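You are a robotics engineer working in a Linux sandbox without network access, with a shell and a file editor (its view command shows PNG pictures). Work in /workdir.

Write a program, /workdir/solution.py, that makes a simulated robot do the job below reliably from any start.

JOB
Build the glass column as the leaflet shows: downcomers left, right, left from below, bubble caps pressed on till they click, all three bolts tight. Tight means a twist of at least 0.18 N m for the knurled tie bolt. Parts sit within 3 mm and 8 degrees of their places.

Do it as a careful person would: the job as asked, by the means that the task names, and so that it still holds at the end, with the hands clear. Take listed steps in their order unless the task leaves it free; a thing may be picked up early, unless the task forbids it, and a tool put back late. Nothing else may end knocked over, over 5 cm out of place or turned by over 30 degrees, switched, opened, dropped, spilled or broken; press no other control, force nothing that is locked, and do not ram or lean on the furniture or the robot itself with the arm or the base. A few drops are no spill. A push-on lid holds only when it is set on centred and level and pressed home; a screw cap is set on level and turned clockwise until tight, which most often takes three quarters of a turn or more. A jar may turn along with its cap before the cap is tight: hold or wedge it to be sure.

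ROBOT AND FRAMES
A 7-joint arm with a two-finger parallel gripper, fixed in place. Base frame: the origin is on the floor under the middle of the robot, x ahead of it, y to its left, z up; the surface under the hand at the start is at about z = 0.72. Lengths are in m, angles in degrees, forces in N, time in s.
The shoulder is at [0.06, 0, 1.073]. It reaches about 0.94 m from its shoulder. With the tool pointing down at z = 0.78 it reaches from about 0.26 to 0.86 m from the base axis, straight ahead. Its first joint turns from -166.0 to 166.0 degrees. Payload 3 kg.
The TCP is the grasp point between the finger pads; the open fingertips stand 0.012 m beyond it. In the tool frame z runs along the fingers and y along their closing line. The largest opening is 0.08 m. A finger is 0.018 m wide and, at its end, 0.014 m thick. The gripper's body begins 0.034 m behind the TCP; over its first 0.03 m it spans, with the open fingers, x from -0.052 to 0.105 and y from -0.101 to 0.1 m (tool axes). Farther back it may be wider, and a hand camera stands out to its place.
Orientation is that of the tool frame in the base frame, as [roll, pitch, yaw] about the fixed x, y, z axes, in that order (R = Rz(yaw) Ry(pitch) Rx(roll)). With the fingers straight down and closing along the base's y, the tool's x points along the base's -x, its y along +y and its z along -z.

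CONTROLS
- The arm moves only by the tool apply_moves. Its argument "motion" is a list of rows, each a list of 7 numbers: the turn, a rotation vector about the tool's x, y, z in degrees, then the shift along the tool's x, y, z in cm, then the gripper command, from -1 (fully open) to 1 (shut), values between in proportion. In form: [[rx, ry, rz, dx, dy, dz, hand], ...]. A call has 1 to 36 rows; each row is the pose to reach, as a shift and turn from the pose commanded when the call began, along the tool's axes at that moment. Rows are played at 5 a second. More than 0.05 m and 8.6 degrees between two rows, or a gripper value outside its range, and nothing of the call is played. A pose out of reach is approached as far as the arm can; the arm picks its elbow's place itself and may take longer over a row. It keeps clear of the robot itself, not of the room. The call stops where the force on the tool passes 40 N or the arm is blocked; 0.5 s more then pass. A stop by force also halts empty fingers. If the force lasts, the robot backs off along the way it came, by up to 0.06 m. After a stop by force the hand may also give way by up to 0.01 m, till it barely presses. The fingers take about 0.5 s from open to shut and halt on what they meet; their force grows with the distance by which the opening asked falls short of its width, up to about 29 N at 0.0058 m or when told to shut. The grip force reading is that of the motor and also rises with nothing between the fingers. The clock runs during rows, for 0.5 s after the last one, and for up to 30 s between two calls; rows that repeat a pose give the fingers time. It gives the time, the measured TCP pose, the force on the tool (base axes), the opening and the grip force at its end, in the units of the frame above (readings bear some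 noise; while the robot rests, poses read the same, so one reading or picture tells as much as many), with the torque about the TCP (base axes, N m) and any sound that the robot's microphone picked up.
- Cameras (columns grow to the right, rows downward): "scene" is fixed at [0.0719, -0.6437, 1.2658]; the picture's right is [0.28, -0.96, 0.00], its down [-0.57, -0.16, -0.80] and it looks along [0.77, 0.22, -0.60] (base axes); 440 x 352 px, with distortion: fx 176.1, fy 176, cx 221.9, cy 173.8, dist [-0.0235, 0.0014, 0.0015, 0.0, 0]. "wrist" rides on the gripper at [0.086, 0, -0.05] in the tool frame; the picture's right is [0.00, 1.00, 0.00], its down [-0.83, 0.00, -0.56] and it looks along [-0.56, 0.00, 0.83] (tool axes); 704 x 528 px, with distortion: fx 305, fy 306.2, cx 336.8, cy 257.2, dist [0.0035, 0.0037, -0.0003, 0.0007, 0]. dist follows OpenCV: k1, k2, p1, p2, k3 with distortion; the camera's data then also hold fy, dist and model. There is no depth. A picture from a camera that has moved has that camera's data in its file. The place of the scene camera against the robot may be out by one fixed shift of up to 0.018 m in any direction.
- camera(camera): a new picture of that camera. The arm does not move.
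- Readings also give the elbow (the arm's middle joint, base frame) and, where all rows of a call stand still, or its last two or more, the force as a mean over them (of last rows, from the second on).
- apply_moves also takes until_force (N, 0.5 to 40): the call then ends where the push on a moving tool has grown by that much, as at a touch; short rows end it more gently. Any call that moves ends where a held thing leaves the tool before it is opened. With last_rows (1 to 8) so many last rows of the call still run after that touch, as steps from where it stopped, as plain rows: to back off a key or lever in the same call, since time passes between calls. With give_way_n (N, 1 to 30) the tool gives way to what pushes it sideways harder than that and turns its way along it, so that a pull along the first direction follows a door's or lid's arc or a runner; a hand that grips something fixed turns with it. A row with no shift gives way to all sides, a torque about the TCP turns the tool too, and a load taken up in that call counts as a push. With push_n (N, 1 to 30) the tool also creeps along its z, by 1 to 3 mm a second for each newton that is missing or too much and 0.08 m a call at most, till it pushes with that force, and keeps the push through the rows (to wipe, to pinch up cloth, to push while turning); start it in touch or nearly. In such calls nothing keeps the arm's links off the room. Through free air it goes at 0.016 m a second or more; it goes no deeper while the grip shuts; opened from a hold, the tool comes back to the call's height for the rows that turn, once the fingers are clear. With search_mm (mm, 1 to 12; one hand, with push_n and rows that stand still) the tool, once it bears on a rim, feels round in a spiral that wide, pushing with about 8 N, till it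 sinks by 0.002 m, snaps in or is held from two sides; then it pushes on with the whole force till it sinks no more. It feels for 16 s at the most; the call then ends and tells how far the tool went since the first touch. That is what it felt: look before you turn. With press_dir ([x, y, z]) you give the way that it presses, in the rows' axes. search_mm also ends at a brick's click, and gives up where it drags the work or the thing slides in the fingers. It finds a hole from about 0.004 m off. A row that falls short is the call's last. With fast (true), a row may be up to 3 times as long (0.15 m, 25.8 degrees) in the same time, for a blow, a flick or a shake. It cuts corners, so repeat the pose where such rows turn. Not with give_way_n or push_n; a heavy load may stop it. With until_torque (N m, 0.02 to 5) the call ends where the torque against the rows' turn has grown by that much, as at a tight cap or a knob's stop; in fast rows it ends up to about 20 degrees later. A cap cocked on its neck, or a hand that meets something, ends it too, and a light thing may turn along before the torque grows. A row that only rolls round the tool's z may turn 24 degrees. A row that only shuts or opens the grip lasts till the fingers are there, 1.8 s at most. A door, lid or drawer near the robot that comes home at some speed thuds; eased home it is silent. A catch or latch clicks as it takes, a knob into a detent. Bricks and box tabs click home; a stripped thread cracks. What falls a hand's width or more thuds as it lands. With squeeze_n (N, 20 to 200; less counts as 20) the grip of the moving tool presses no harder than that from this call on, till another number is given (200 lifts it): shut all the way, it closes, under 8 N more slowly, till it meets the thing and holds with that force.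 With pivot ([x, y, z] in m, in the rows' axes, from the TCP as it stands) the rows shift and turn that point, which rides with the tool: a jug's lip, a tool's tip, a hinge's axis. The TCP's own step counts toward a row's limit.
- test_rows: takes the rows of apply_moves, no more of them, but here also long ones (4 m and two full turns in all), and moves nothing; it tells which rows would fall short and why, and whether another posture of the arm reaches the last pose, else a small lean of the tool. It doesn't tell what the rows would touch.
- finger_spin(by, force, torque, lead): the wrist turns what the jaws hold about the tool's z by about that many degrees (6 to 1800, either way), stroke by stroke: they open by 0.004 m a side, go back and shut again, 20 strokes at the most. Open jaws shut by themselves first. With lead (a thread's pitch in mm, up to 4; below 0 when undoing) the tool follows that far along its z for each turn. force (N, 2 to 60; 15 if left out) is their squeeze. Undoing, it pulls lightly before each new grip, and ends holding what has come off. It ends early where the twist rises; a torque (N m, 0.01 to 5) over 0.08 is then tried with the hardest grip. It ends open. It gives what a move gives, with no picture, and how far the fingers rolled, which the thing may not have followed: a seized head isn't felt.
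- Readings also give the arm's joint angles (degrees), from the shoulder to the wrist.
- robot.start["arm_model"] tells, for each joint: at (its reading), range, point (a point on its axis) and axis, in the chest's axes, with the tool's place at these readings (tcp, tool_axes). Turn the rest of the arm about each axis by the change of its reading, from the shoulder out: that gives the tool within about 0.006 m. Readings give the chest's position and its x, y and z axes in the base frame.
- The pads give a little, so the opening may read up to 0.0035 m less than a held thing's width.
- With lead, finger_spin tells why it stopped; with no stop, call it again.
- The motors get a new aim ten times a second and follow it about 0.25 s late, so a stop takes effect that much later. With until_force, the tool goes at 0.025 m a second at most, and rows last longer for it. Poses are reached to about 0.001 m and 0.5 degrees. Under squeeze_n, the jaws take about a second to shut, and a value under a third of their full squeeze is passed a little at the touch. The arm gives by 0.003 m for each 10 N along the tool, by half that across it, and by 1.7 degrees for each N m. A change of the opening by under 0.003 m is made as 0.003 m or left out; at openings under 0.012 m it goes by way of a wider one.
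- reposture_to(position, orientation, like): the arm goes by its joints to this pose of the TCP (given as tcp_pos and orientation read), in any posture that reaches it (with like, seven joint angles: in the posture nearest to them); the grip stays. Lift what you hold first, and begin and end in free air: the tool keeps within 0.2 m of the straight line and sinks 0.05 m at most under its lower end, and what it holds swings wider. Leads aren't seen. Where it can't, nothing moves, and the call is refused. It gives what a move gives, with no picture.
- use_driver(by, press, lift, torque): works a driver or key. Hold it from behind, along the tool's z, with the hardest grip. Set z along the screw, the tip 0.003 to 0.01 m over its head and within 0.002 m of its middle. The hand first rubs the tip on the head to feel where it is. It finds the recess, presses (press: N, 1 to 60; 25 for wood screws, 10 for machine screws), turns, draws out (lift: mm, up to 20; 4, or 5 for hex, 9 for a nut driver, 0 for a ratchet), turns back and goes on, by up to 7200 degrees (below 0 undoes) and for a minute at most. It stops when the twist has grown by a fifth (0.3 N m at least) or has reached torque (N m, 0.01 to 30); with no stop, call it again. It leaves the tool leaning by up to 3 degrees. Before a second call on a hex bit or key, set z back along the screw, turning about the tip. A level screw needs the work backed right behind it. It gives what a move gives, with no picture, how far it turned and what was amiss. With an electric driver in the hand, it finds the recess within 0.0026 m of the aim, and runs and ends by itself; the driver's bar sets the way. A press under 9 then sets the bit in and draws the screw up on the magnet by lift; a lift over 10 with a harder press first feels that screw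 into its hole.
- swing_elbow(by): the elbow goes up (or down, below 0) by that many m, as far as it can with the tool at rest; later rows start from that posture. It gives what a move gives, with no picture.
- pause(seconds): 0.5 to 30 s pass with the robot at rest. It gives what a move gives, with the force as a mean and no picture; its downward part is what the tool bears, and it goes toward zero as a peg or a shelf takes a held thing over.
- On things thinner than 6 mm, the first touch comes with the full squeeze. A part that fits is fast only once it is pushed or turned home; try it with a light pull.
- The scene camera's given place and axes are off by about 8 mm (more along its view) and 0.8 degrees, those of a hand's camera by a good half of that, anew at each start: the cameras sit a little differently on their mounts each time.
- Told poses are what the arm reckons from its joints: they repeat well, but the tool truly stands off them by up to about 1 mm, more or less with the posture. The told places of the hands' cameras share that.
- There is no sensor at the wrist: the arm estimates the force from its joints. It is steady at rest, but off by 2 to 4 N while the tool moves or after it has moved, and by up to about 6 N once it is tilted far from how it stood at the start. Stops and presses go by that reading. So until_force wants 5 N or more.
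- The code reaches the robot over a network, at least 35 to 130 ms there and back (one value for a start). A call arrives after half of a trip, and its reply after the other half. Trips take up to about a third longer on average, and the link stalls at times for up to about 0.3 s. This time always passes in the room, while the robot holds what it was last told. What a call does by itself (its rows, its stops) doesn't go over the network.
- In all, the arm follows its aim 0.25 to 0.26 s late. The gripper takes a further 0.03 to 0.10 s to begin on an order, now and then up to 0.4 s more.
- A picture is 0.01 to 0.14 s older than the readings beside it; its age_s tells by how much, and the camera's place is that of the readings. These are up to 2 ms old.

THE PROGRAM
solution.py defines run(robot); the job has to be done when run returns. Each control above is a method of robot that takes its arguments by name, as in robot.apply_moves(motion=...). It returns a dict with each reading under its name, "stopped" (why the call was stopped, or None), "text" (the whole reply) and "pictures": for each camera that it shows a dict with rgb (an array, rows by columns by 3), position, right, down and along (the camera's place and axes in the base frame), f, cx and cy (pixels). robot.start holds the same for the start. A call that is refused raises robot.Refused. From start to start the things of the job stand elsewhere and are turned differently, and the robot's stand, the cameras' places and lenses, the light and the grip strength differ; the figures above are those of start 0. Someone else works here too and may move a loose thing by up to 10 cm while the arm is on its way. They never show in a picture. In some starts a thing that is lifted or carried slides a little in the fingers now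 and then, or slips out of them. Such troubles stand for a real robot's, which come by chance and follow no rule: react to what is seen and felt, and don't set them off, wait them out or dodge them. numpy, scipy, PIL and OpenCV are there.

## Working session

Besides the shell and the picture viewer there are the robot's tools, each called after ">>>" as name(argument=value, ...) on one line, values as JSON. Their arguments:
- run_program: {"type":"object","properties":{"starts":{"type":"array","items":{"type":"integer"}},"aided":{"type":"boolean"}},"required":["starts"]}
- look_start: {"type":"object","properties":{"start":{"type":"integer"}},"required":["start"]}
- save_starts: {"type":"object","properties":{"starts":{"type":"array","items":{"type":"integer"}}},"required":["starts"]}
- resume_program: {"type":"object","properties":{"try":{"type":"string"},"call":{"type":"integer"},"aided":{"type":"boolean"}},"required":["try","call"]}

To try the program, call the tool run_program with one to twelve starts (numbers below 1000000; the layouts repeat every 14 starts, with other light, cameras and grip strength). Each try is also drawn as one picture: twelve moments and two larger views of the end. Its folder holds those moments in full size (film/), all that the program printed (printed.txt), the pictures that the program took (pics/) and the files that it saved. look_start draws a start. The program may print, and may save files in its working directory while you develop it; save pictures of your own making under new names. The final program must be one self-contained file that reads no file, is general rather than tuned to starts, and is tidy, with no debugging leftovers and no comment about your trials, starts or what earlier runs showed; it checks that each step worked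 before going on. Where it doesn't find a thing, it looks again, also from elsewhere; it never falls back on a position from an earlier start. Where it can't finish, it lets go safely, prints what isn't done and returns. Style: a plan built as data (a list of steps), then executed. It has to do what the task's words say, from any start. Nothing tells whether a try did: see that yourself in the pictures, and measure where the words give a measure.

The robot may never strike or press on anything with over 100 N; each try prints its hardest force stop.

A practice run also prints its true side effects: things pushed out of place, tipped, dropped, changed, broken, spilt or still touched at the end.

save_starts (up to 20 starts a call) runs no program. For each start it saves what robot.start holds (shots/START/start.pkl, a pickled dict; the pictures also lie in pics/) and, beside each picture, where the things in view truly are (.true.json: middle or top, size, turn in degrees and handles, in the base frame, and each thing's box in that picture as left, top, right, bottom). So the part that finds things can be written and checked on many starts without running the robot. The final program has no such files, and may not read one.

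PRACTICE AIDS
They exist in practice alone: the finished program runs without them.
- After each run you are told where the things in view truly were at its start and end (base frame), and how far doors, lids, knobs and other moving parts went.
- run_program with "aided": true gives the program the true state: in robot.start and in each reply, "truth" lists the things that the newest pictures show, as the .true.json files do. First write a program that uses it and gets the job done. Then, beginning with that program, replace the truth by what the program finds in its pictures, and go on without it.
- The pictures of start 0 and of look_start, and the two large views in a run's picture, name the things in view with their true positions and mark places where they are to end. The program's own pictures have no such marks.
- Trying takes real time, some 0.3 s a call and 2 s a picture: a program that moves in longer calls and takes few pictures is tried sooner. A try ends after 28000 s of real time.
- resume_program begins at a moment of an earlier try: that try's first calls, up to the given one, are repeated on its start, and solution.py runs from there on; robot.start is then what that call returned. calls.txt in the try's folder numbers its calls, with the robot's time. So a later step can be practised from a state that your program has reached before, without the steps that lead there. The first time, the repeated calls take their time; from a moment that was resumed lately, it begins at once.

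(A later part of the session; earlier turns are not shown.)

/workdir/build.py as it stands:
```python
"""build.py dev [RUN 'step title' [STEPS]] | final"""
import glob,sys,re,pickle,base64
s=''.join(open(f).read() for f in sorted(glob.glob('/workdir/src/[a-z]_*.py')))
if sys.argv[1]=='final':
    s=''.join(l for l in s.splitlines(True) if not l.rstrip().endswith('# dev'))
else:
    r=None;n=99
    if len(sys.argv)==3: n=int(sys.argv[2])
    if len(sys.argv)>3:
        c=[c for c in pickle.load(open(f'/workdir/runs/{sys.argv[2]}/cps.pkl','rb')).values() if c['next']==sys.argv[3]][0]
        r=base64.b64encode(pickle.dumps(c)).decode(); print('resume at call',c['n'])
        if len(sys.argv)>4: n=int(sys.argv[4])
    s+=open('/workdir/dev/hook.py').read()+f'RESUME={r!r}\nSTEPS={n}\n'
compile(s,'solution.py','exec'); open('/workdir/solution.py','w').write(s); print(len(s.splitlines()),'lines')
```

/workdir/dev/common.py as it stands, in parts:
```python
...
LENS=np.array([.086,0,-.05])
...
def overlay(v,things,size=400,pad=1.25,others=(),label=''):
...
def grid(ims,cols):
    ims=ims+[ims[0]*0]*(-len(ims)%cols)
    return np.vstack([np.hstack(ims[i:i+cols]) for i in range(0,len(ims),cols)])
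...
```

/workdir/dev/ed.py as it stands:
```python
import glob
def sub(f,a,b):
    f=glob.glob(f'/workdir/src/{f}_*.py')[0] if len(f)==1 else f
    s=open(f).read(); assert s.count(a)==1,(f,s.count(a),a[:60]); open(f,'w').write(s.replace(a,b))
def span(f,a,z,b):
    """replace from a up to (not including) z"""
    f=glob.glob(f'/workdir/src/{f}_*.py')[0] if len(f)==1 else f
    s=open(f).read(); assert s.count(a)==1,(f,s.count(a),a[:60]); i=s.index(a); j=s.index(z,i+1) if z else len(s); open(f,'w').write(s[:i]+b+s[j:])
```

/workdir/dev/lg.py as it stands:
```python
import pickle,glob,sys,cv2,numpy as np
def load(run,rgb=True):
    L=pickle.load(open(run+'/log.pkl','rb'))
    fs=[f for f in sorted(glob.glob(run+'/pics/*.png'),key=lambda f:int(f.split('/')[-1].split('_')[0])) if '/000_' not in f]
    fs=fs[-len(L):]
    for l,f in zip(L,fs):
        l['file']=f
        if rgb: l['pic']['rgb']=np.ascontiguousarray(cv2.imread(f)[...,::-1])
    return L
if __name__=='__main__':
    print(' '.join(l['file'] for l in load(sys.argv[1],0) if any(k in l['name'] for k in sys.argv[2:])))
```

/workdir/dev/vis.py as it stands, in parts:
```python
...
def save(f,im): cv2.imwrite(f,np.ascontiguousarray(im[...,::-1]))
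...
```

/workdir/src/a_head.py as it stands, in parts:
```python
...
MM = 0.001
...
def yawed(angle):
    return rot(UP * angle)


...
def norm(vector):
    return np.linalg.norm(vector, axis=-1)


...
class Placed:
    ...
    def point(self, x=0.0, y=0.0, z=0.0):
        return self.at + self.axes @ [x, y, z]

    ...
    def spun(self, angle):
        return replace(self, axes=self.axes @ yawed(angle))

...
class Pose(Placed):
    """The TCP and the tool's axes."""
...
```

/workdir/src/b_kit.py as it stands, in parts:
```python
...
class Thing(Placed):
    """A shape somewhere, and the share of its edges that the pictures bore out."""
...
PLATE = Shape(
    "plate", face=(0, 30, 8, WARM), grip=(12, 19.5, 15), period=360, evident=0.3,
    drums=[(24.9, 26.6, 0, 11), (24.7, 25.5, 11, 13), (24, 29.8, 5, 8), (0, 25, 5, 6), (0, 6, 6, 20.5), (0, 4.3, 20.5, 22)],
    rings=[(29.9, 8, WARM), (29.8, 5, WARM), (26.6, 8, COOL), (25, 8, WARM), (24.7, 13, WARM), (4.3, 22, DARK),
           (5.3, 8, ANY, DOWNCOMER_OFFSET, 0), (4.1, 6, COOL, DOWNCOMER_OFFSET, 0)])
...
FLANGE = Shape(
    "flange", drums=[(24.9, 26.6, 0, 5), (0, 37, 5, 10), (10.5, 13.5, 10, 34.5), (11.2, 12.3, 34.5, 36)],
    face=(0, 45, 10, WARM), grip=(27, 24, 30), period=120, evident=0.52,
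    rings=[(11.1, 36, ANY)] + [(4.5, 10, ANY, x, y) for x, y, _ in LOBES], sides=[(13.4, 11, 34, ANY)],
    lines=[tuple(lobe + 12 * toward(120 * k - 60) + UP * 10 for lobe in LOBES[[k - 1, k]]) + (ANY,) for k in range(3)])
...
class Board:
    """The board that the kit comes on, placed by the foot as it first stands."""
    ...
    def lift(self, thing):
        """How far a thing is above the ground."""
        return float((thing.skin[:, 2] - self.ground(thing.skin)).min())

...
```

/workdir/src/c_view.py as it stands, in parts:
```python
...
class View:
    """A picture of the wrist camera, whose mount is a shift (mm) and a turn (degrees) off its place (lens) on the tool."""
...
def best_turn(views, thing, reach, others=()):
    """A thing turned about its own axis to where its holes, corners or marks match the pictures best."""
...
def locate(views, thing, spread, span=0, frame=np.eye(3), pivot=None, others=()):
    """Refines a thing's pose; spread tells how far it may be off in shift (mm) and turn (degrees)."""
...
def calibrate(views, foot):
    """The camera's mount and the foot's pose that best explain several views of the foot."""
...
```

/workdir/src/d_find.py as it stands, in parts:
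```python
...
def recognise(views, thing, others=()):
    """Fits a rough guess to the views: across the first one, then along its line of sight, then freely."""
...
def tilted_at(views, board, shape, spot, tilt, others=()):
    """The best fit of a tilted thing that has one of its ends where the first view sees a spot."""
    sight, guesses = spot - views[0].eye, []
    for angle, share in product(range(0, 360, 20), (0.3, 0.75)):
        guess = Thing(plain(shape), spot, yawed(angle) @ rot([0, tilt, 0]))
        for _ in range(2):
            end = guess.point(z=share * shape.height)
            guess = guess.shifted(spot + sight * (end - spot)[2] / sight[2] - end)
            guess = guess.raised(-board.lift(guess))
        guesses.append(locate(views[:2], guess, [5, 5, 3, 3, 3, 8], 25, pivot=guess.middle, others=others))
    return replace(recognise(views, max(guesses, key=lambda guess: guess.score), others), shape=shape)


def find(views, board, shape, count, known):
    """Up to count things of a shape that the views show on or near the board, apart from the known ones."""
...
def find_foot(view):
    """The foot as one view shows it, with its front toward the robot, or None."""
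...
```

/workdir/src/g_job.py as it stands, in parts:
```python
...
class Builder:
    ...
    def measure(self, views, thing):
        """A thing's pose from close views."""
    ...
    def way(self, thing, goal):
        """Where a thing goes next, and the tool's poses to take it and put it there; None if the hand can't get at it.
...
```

View /workdir/runs/039_start209/film.png

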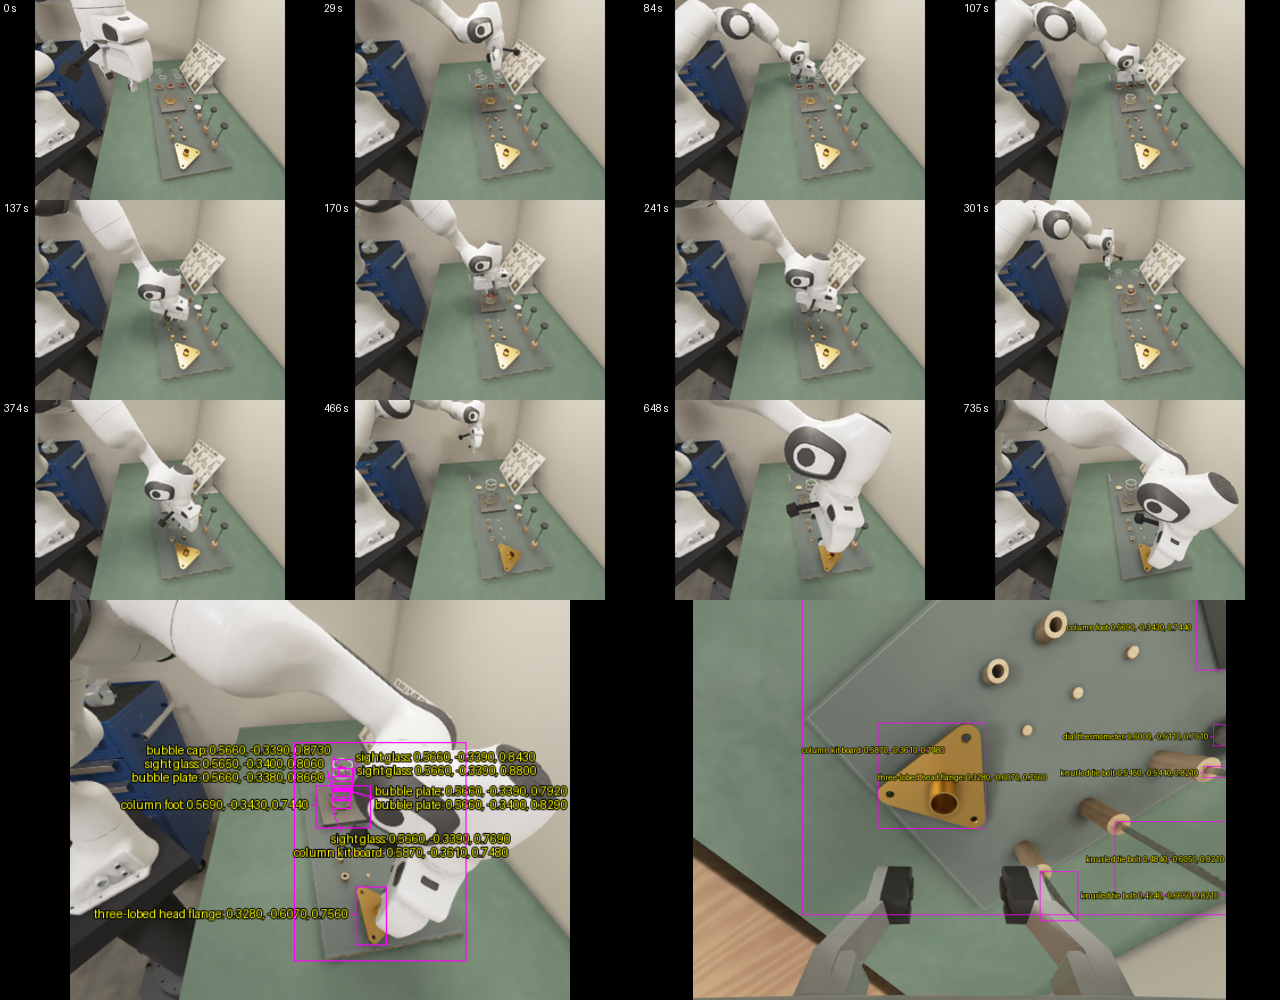

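```bash
cd /workdir/dev; cat > rp.py <<'E'
from common import *
from PIL import Image
CT=np.array([[0,1,0],[-.829,0,-.559],[-.559,0,.829]]).T
def names(run): return sorted(int(os.path.basename(f).split('_')[0]) for f in glob.glob(f'/workdir/runs/{run}/pics/*_wrist.png'))
def pv(run,n,m=np.zeros(6),w=.08):
    b=f'/workdir/runs/{run}/pics/{n:03d}_wrist'; p=json.load(open(b+'.json')); p['rgb']=np.array(Image.open(b+'.png').convert('RGB'))
    A=np.array([p['right'],p['down'],p['along']]).T@CT.T; u,_,v=np.linalg.svd(A); A=u@v
    return View(p,LENS,m,Pose(np.array(p['position'])-A@LENS,A),w)
def setup(run):
    N=names(run); k=next(i for i in range(1,8) if (f:=find_foot(pv(run,N[i]))) and abs(pv(run,N[i]).pose.at[2]-.932)<.01)
    foot=find_foot(pv(run,N[k])); m,foot=calibrate([pv(run,n) for n in N[k:k+5]],foot)
    class R: pass
    r=R(); r.start=pickle.load(open('/workdir/shots/0/start.pkl','rb')); b=Builder(r); b.arm.mount=m; b.board=Board(foot); b.built={'foot':foot}
    return b,N[k+5:]
def d(t,b=None): return '%s %s s%.2f t%.1f y%.1f'%(t.shape.name,(t.at*1000).round(1),t.score,t.tilt,t.yaw)+(' lift %.1f'%(b.board.lift(t)*1000) if b else '')
E
python - <<'E'
from rp import *
run='039_start209'; b,N=setup(run); m=b.arm.mount; print(m,d(b.built['foot']))
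print([(n,pv(run,n).pose.at.round(2).tolist()) for n in N[-15:]])
sv=[pv(run,n,m) for n in N[-14:-4]]
f=find(sv,b.board,FLANGE,1,[]); print([d(t,b) for t in f])
vs=[pv(run,n,m,.04) for n in N[-2:]]
s=b.measure(vs,f[0]); print(d(s,b))
ims=[overlay(v,[t],300) for t in (f[0],s) for v in vs]
for t in (locate(vs,f[0],[2,2,2,2,2,2],pivot=f[0].handle),recognise(vs,f[0])):
    print(d(t,b)); ims+=[overlay(v,[t],300) for v in vs]
Image.fromarray(grid(ims,4)).save('/tmp/o.png')
E
```

```text
[-3.45 -0.47 -4.84 -0.21 -0.24  0.41] foot [ 565.4 -337.6  732.7] s0.92 t0.0 y-45.2
[(481, [0.32, -0.6, 0.81]), (486, [0.63, -0.39, 0.98]), (488, [0.43, -0.59, 0.98]), (490, [0.84, -0.18, 0.98]), (493, [0.78, -0.07, 0.97]), (495, [0.7, -0.21, 0.97]), (497, [0.57, -0.33, 0.97]), (499, [0.46, -0.45, 0.97]), (501, [0.34, -0.56, 0.97]), (503, [0.42, -0.64, 1.01]), (505, [0.51, -0.55, 1.01]), (508, [0.57, -0.34, 0.94]), (510, [0.61, -0.39, 0.96]), (512, [0.26, -0.61, 0.83]), (514, [0.32, -0.6, 0.81])]
['flange [ 320.3 -591.6  742.4] s0.87 t16.3 y-98.2 lift 2.3']
flange [ 319.5 -591.4  741.8] s0.30 t17.1 y-100.1 lift 1.3
flange [ 319.8 -591.2  741.9] s0.30 t17.5 y-99.7 lift 1.1
flange [ 319.3 -591.4  741.8] s0.29 t17.0 y-100.3 lift 1.4
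```

View /tmp/o.png

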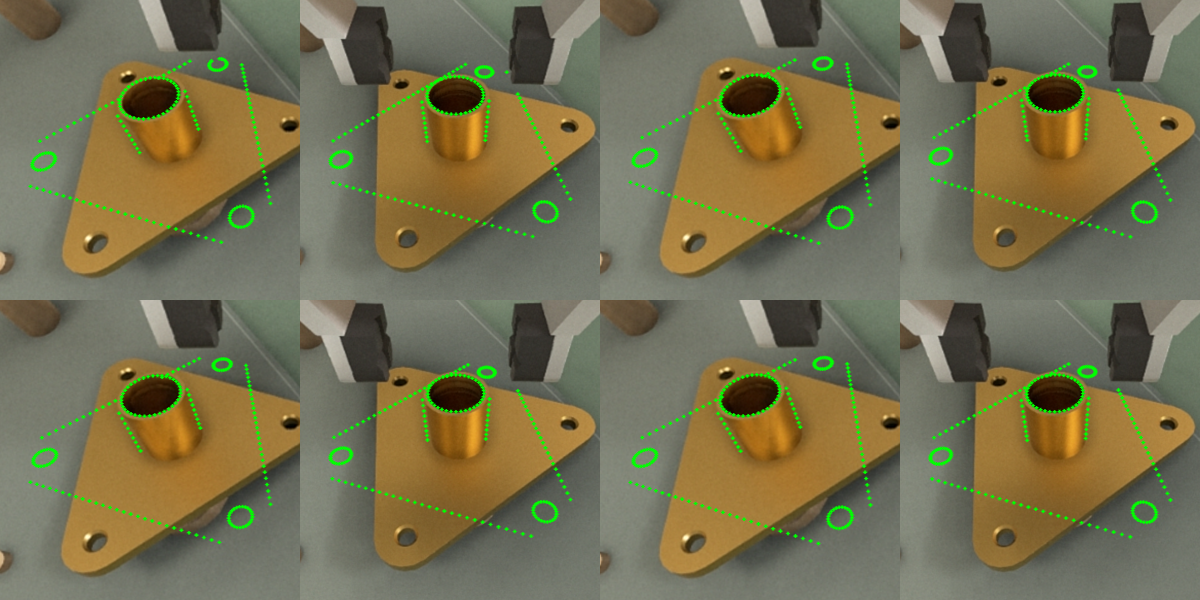

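```bash
cd /workdir/dev; cat drop.py; python - <<'E'
from ed import *
sub('d','''    return replace(recognise(views, max(guesses, key=lambda guess: guess.score), others), shape=shape)
''','''    fit = replace(recognise(views, max(guesses, key=lambda guess: guess.score), others), shape=shape)
    return recognise(views, best_turn(views, fit, 3), others) if shape is FLANGE else fit
''')
E
python - <<'E'
from rp import *
run='039_start209'; b,N=setup(run); m=b.arm.mount
hi=[n for n in N if n>340 and pv(run,n).pose.at[2]>.965]
print(hi,len(hi))
for k in range(0,len(hi)-9,10):
    sv=[pv(run,n,m) for n in hi[::-1][k:k+10]]
    f=find(sv,b.board,FLANGE,1,[]); print([d(t,b) for t in f])
    vs=[pv(run,n,m,.04) for n in N[-2:]]
    s=b.measure(vs,f[0]); print('   ',d(s,b))
print(d(best_turn(vs,s.spun(50),1),b),d(best_turn(vs,s.spun(50),3),b))
b.arm.shoulder=np.array([.06,0,1.073]); b.loose=[s]
print(b.way(s,Thing(FLANGE,b.built['foot'].point(z=.16),yawed(-45))))
E
```

```text
# ---- drop test
_take=Builder.take; _done=set()
def _dropping(self,thing,grasp):
    _take(self,thing,grasp); arm=self.arm; k=len(self.built)
    rng=np.random.default_rng(int(abs(arm.mount[0])*1e4)+k)
    if k in _done or rng.uniform()>DROP.get(thing.shape.name,0): _done.add(k); return
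    _done.add(k); h=rng.uniform(*HEIGHT); p=grasp.raised(h).shifted(toward(rng.uniform(0,360))*rng.uniform(*SIDE)*(thing.shape is not BOLT))
    arm.go(p.turned(rot(toward(rng.uniform(0,360))*TILT),p.at),step=.015); arm.grip(arm.width+.008); arm.play([arm.aim]*4); arm.grip(SHUT); arm.look()
    T=sorted((q for q in SPY.truth if thing.shape.name in q['name']),key=lambda q:norm(thing.middle-q['centre']))
    print('  DROP %s h%.0f'%(thing.shape.name[:5],h*1000),T and '%.0fmm T%d'%(norm(thing.middle-T[0]['centre'])*1000,T[0]['tilt']))
    raise Trouble('')
Builder.take=_dropping
[351, 353, 355, 359, 361, 363, 365, 367, 370, 372, 385, 387, 389, 393, 395, 397, 399, 401, 404, 406, 419, 421, 423, 427, 429, 431, 433, 435, 437, 439, 452, 454, 456, 459, 461, 463, 465, 467, 471, 473, 486, 488, 490, 493, 495, 497, 499, 501, 503, 505] 50
['flange [ 319.  -591.6  743.1] s0.88 t15.6 y-42.1 lift 3.3']
    flange [ 318.4 -592.1  742. ] s0.89 t15.5 y-42.2 lift 2.2
['flange [ 318.8 -591.4  742.4] s0.90 t15.7 y-42.1 lift 2.5']
    flange [ 318.4 -592.1  742. ] s0.88 t15.5 y-42.2 lift 2.2
['flange [ 318.8 -591.3  743. ] s0.86 t15.5 y-42.2 lift 3.2']
    flange [ 318.4 -592.1  742. ] s0.88 t15.5 y-42.2 lift 2.2
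['flange [ 319.  -591.6  742.3] s0.80 t15.7 y-42.1 lift 2.5']
    flange [ 318.4 -592.1  742. ] s0.88 t15.5 y-42.2 lift 2.2
['flange [ 318.8 -591.3  742.6] s0.87 t15.7 y-42.1 lift 2.7']
    flange [ 318.4 -592.1  742. ] s0.89 t15.5 y-42.2 lift 2.3
flange [ 318.4 -592.1  742. ] s0.89 t15.5 y78.2 lift 2.3 flange [ 318.4 -592.1  742. ] s0.89 t15.5 y74.1 lift 2.3
(Thing(shape=Shape(name='flange', drums=[(24.9, 26.6, 0, 5), (0, 37, 5, 10), (10.5, 13.5, 10, 34.5), (11.2, 12.3, 34.5, 36)], rings=[(11.1, 36, 0), (4.5, 10, 0, np.float64(52.0), np.float64(0.0)), (4.5, 10, 0, np.float64(-25.99999999999999), np.float64(45.03332099679081)), (4.5, 10, 0, np.float64(-26.00000000000002), np.float64(-45.03332099679079))], sides=[(13.4, 11, 34, 0)], lines=[(array([-20.  , -55.43,  10.  ]), array([ 58.  , -10.39,  10.  ]), 0), (array([58.  , 10.39, 10.  ]), array([-20.  ,  55.43,  10.  ]), 0), (array([-38.  ,  45.03,  10.  ]), array([-38.  , -45.03,  10.  ]), 0)], face=(0, 45, 10, 3), grip=(27, 24, 30), period=120, upright=1.5, tilts=(18,), clear=False, evident=0.52), at=array([ 0.57, -0.34,  0.89]), axes=array([[ 0.71,  0.71,  0.  ],
       [-0.71,  0.71,  0.  ],
       [ 0.  ,  0.  ,  1.  ]]), score=0.0), Pose(at=array([ 0.32, -0.6 ,  0.77]), axes=array([[-0.02,  1.  , -0.01],
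       [ 0.96,  0.02,  0.27],
       [ 0.27,  0.  , -0.96]])), Pose(at=array([ 0.57, -0.34,  0.92]), axes=array([[-0.87, -0.49,  0.  ],
       [-0.49,  0.87,  0.  ],
       [ 0.  ,  0.  , -1.  ]])))
```

```bash
cd /workdir/dev; python - <<'E'
from rp import *
run='039_start200'; b,N=setup(run); m=b.arm.mount; f=b.built['foot']; print(m,d(f))
L=[(n,(pv(run,n).pose.at*1000).round().astype(int).tolist()) for n in N[:150]]
print([x for x in L if x[1][2]<950])
E
```

```text
[ 1.08 -4.24 -4.59  0.42 -0.34  0.44] foot [638.9 110.1 732. ] s0.90 t0.0 y-0.3
[(47, [623, 420, 813]), (49, [683, 386, 794]), (56, [683, 384, 785]), (58, [639, 109, 799]), (64, [639, 109, 815]), (66, [604, 170, 835]), (69, [644, 341, 822]), (71, [679, 280, 802]), (77, [679, 280, 791]), (81, [639, 110, 828]), (88, [639, 110, 844]), (90, [674, 50, 864]), (123, [639, 110, 826]), (125, [710, 110, 846]), (127, [684, 164, 864]), (129, [638, 110, 844]), (135, [638, 111, 833]), (137, [639, 111, 828]), (142, [639, 110, 842]), (145, [673, 171, 862]), (147, [661, 50, 822]), (149, [612, 1, 802]), (155, [612, 0, 792]), (157, [640, 129, 840]), (164, [640, 129, 844]), (166, [640, 199, 864]), (168, [687, 58, 806]), (170, [705, -10, 786]), (176, [705, -10, 778]), (178, [639, 112, 840]), (182, [639, 112, 840]), (198, [711, 410, 816]), (200, [763, 380, 796]), (205, [763, 380, 786]), (208, [639, 109, 837]), (217, [638, 109, 852]), (219, [657, 177, 873]), (222, [588, 351, 822]), (224, [589, 281, 801]), (229, [589, 280, 792]), (232, [639, 110, 865]), (239, [639, 110, 883]), (241, [639, 40, 903]), (270, [640, 111, 864]), (272, [710, 111, 884]), (274, [684, 164, 900]), (276, [639, 111, 880]), (281, [639, 111, 871]), (283, [640, 110, 866]), (290, [639, 110, 879]), (292, [688, 160, 900]), (294, [629, -35, 825]), (296, [594, -95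, 805]), (301, [593, -96, 796]), (303, [639, 92, 878]), (310, [639, 92, 882]), (312, [639, 162, 901]), (314, [624, -43, 806]), (316, [654, -95, 786]), (321, [654, -95, 777]), (323, [639, 111, 876]), (337, [581, 494, 815]), (339, [638, 479, 795]), (345, [638, 479, 784]), (347, [639, 110, 874]), (352, [639, 110, 887]), (354, [657, 178, 906]), (356, [726, 323, 822]), (358, [770, 281, 802]), (364, [769, 281, 791]), (366, [639, 110, 903]), (371, [639, 110, 917]), (373, [689, 160, 937]), (375, [628, -88, 824]), (377, [594, -149, 805]), (382, [593, -150, 794]), (385, [640, 128, 914]), (392, [639, 128, 919]), (394, [639, 198, 939]), (396, [624, -98, 806]), (398, [654, -149, 785]), (403, [654, -150, 777]), (406, [639, 110, 912]), (420, [696, 559, 816]), (422, [739, 516, 797]), (428, [739, 516, 787]), (430, [638, 107, 913]), (436, [638, 107, 928]), (438, [656, 175, 948]), (441, [695, -199, 826]), (443, [634, -235, 806]), (448, [634, -235, 796]), (451, [639, 111, 944]), (462, [769, -49, 948]), (485, [768, -135, 948]), (510, [768, -220, 948]), (880, [498, 81, 827]), (882, [529, 29, 807]), (887, [529, 30, 796])]
```

```bash
cd /workdir/dev; python - <<'E'
from rp import *
run='039_start200'; b,N=setup(run); m=b.arm.mount; f=b.built['foot']
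ims=[]
for ns,z,yaw in (((90,88),49,90),((129,127),49,90),((145,142),49,90),((241,239),86,-90),((276,274),86,-90),((292,290),86,-90)):
    vs=[pv(run,n,m,.04 if k==0 else .025) for k,n in enumerate(ns)]
    g=Thing(PLATE,f.point(z=z*MM),yawed(f.yaw+yaw)); s=b.measure(vs,g); print(d(s),(s.at-g.at)*1000)
    ims+=[overlay(v,[s],300) for v in vs]
Image.fromarray(grid(ims,4)).save('/tmp/o.png')
for ns,y in (((69,71),(.04,.17)),((222,224),(-.05,.17))):
    vs=[pv(run,n,m,.04) for n in ns]; print(d(b.measure(vs,Thing(PLATE,f.point(*y,.007)))))
E
```

```text
plate [638.7 110.4 780.6] s0.74 t0.0 y79.3 [-0.24  0.31 -0.34]
plate [638.  110.4 781.1] s0.71 t0.0 y78.4 [-0.9   0.34  0.14]
plate [639.3 110.1 781.3] s0.70 t0.0 y89.9 [ 0.38 -0.01  0.33]
plate [639.  110.7 817.8] s0.76 t0.0 y-85.9 [ 0.09  0.61 -0.23]
plate [638.6 110.6 818.3] s0.69 t0.0 y-86.1 [-0.34  0.51  0.28]
plate [639.6 110.1 817.8] s0.69 t0.0 y-90.2 [ 0.61  0.03 -0.14]
plate [679.  279.8 739. ] s0.74 t0.0 y-90.6
plate [588.8 280.1 739.2] s0.74 t0.0 y89.9
```

View /tmp/o.png

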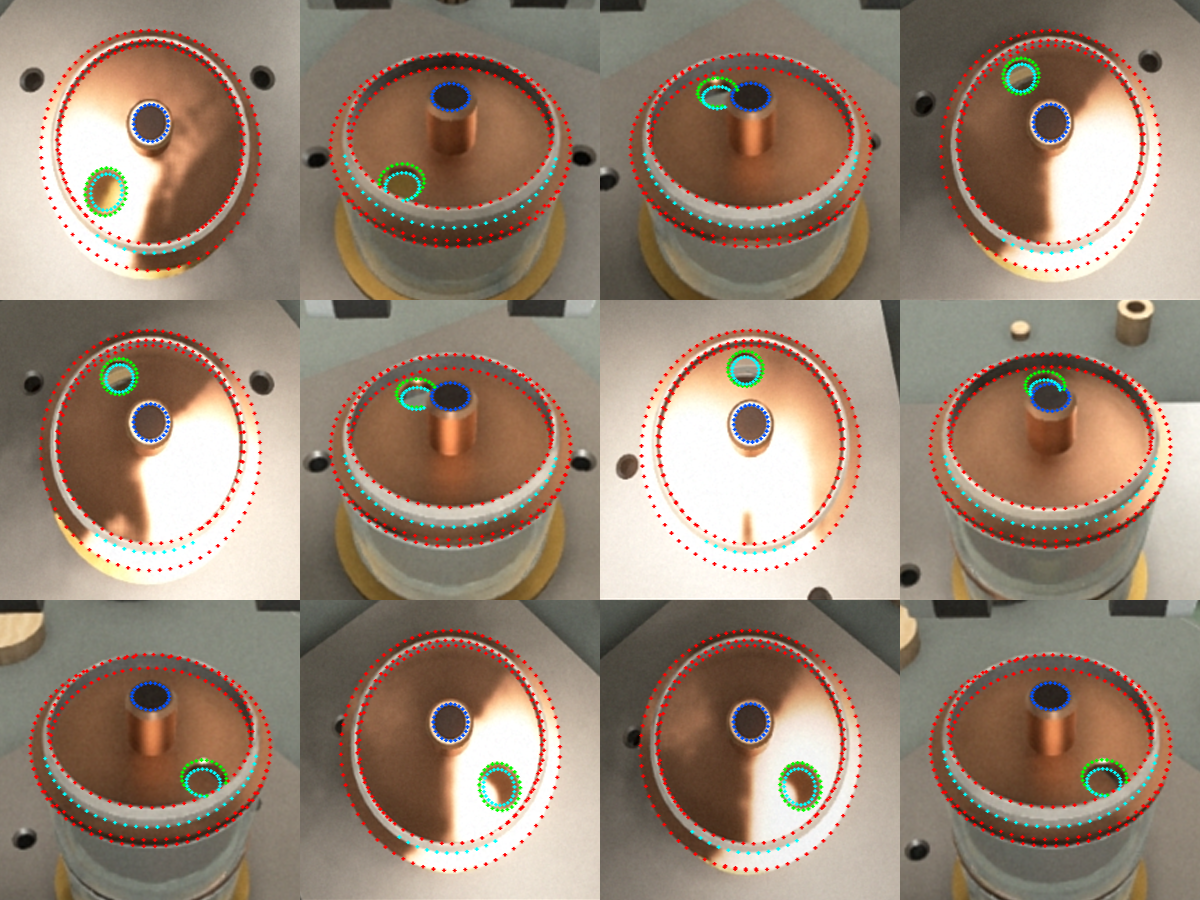

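```bash
cd /workdir/dev; python - <<'E'
import glob,pickle,numpy as np,os,re
np.set_printoptions(suppress=True,precision=0)
seen=set()
for r in sorted(glob.glob('../runs/0[2-3]*')):
    f=r+'/moves.pkl'
    if not os.path.exists(f): continue
    M=pickle.load(open(f,'rb'))
    for i,(n,k,o) in enumerate(M):
        if o['stopped'] and 'left the tool' in o['stopped']:
            j=i-1
            while j>0 and M[j-1][1]['motion'][-1][6]>0.99: j-=1
            g=np.array(M[j][2]['tcp_pos']); p=np.array(o['tcp_pos'])
            key=(r.split('start')[1],round(M[j][2]['width'],3),round(p[2],2))
            if key in seen: continue
            seen.add(key)
            print(r[8:],n,'w%.0f'%(M[j][2]['width']*1000),'side %.0f up %.0f z%.3f'%(np.linalg.norm((p-g)[:2])*1000,(p-g)[2]*1000,p[2]),'t %.1f'%(o['time_s']-M[j][2]['time_s']))
E
```

```text
022_start49 247 w11 side 1 up 135 z0.900 t 2.8
022_start51 359 w25 side 1 up 49 z0.963 t 1.7
022_start53 657 w41 side 0 up 25 z0.772 t 1.4
023_start70 746 w26 side 0 up 25 z0.794 t 1.5
023_start73 46 w60 side 171 up 45 z0.804 t 3.9
023_start79 169 w60 side 1 up 61 z0.820 t 3.2
023_start79 219 w11 side 1 up 25 z0.792 t 1.3
028_start92 481 w11 side 0 up 137 z0.902 t 2.9
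028_start94 245 w59 side 0 up 25 z0.784 t 1.3
028_start94 515 w25 side 1 up 48 z0.961 t 1.6
031_start104 211 w60 side 0 up 128 z0.888 t 3.1
031_start105 287 w11 side 0 up 154 z0.922 t 2.9
031_start99 64 w11 side 72 up 61 z0.827 t 4.5
031_start99 347 w11 side 0 up 136 z0.901 t 2.9
031_start99 605 w25 side 0 up 48 z0.961 t 1.5
033_start112 244 w11 side 170 up 159 z0.927 t 4.2
033_start113 151 w11 side 9 up 99 z0.865 t 3.1
033_start113 351 w26 side 1 up 172 z0.941 t 3.0
033_start116 313 w26 side 1 up 148 z0.918 t 3.0
033_start124 187 w19 side 130 up 139 z0.889 t 3.9
033_start124 223 w19 side 0 up 25 z0.775 t 1.2
033_start125 324 w25 side 0 up 39 z0.951 t 1.3
036_start127 62 w11 side 0 up 26 z0.791 t 1.4
036_start127 101 w11 side 173 up 61 z0.828 t 7.8
036_start135 63 w11 side 0 up 24 z0.791 t 1.2
```

```bash
cd /workdir; python build.py dev; cat dev/drop.py >> solution.py; cat >> solution.py <<'E'
DROP=dict(flange=1,thermometer=1,plate=.6,glass=.5); HEIGHT=(.04,.16); SIDE=(0,.006); TILT=3
_mp=make_plan
def make_plan(): return [s for s in _mp() if not s[0].startswith(('screw','tighten','fit down','fit cap'))]
E
```

```text
1517 lines
```

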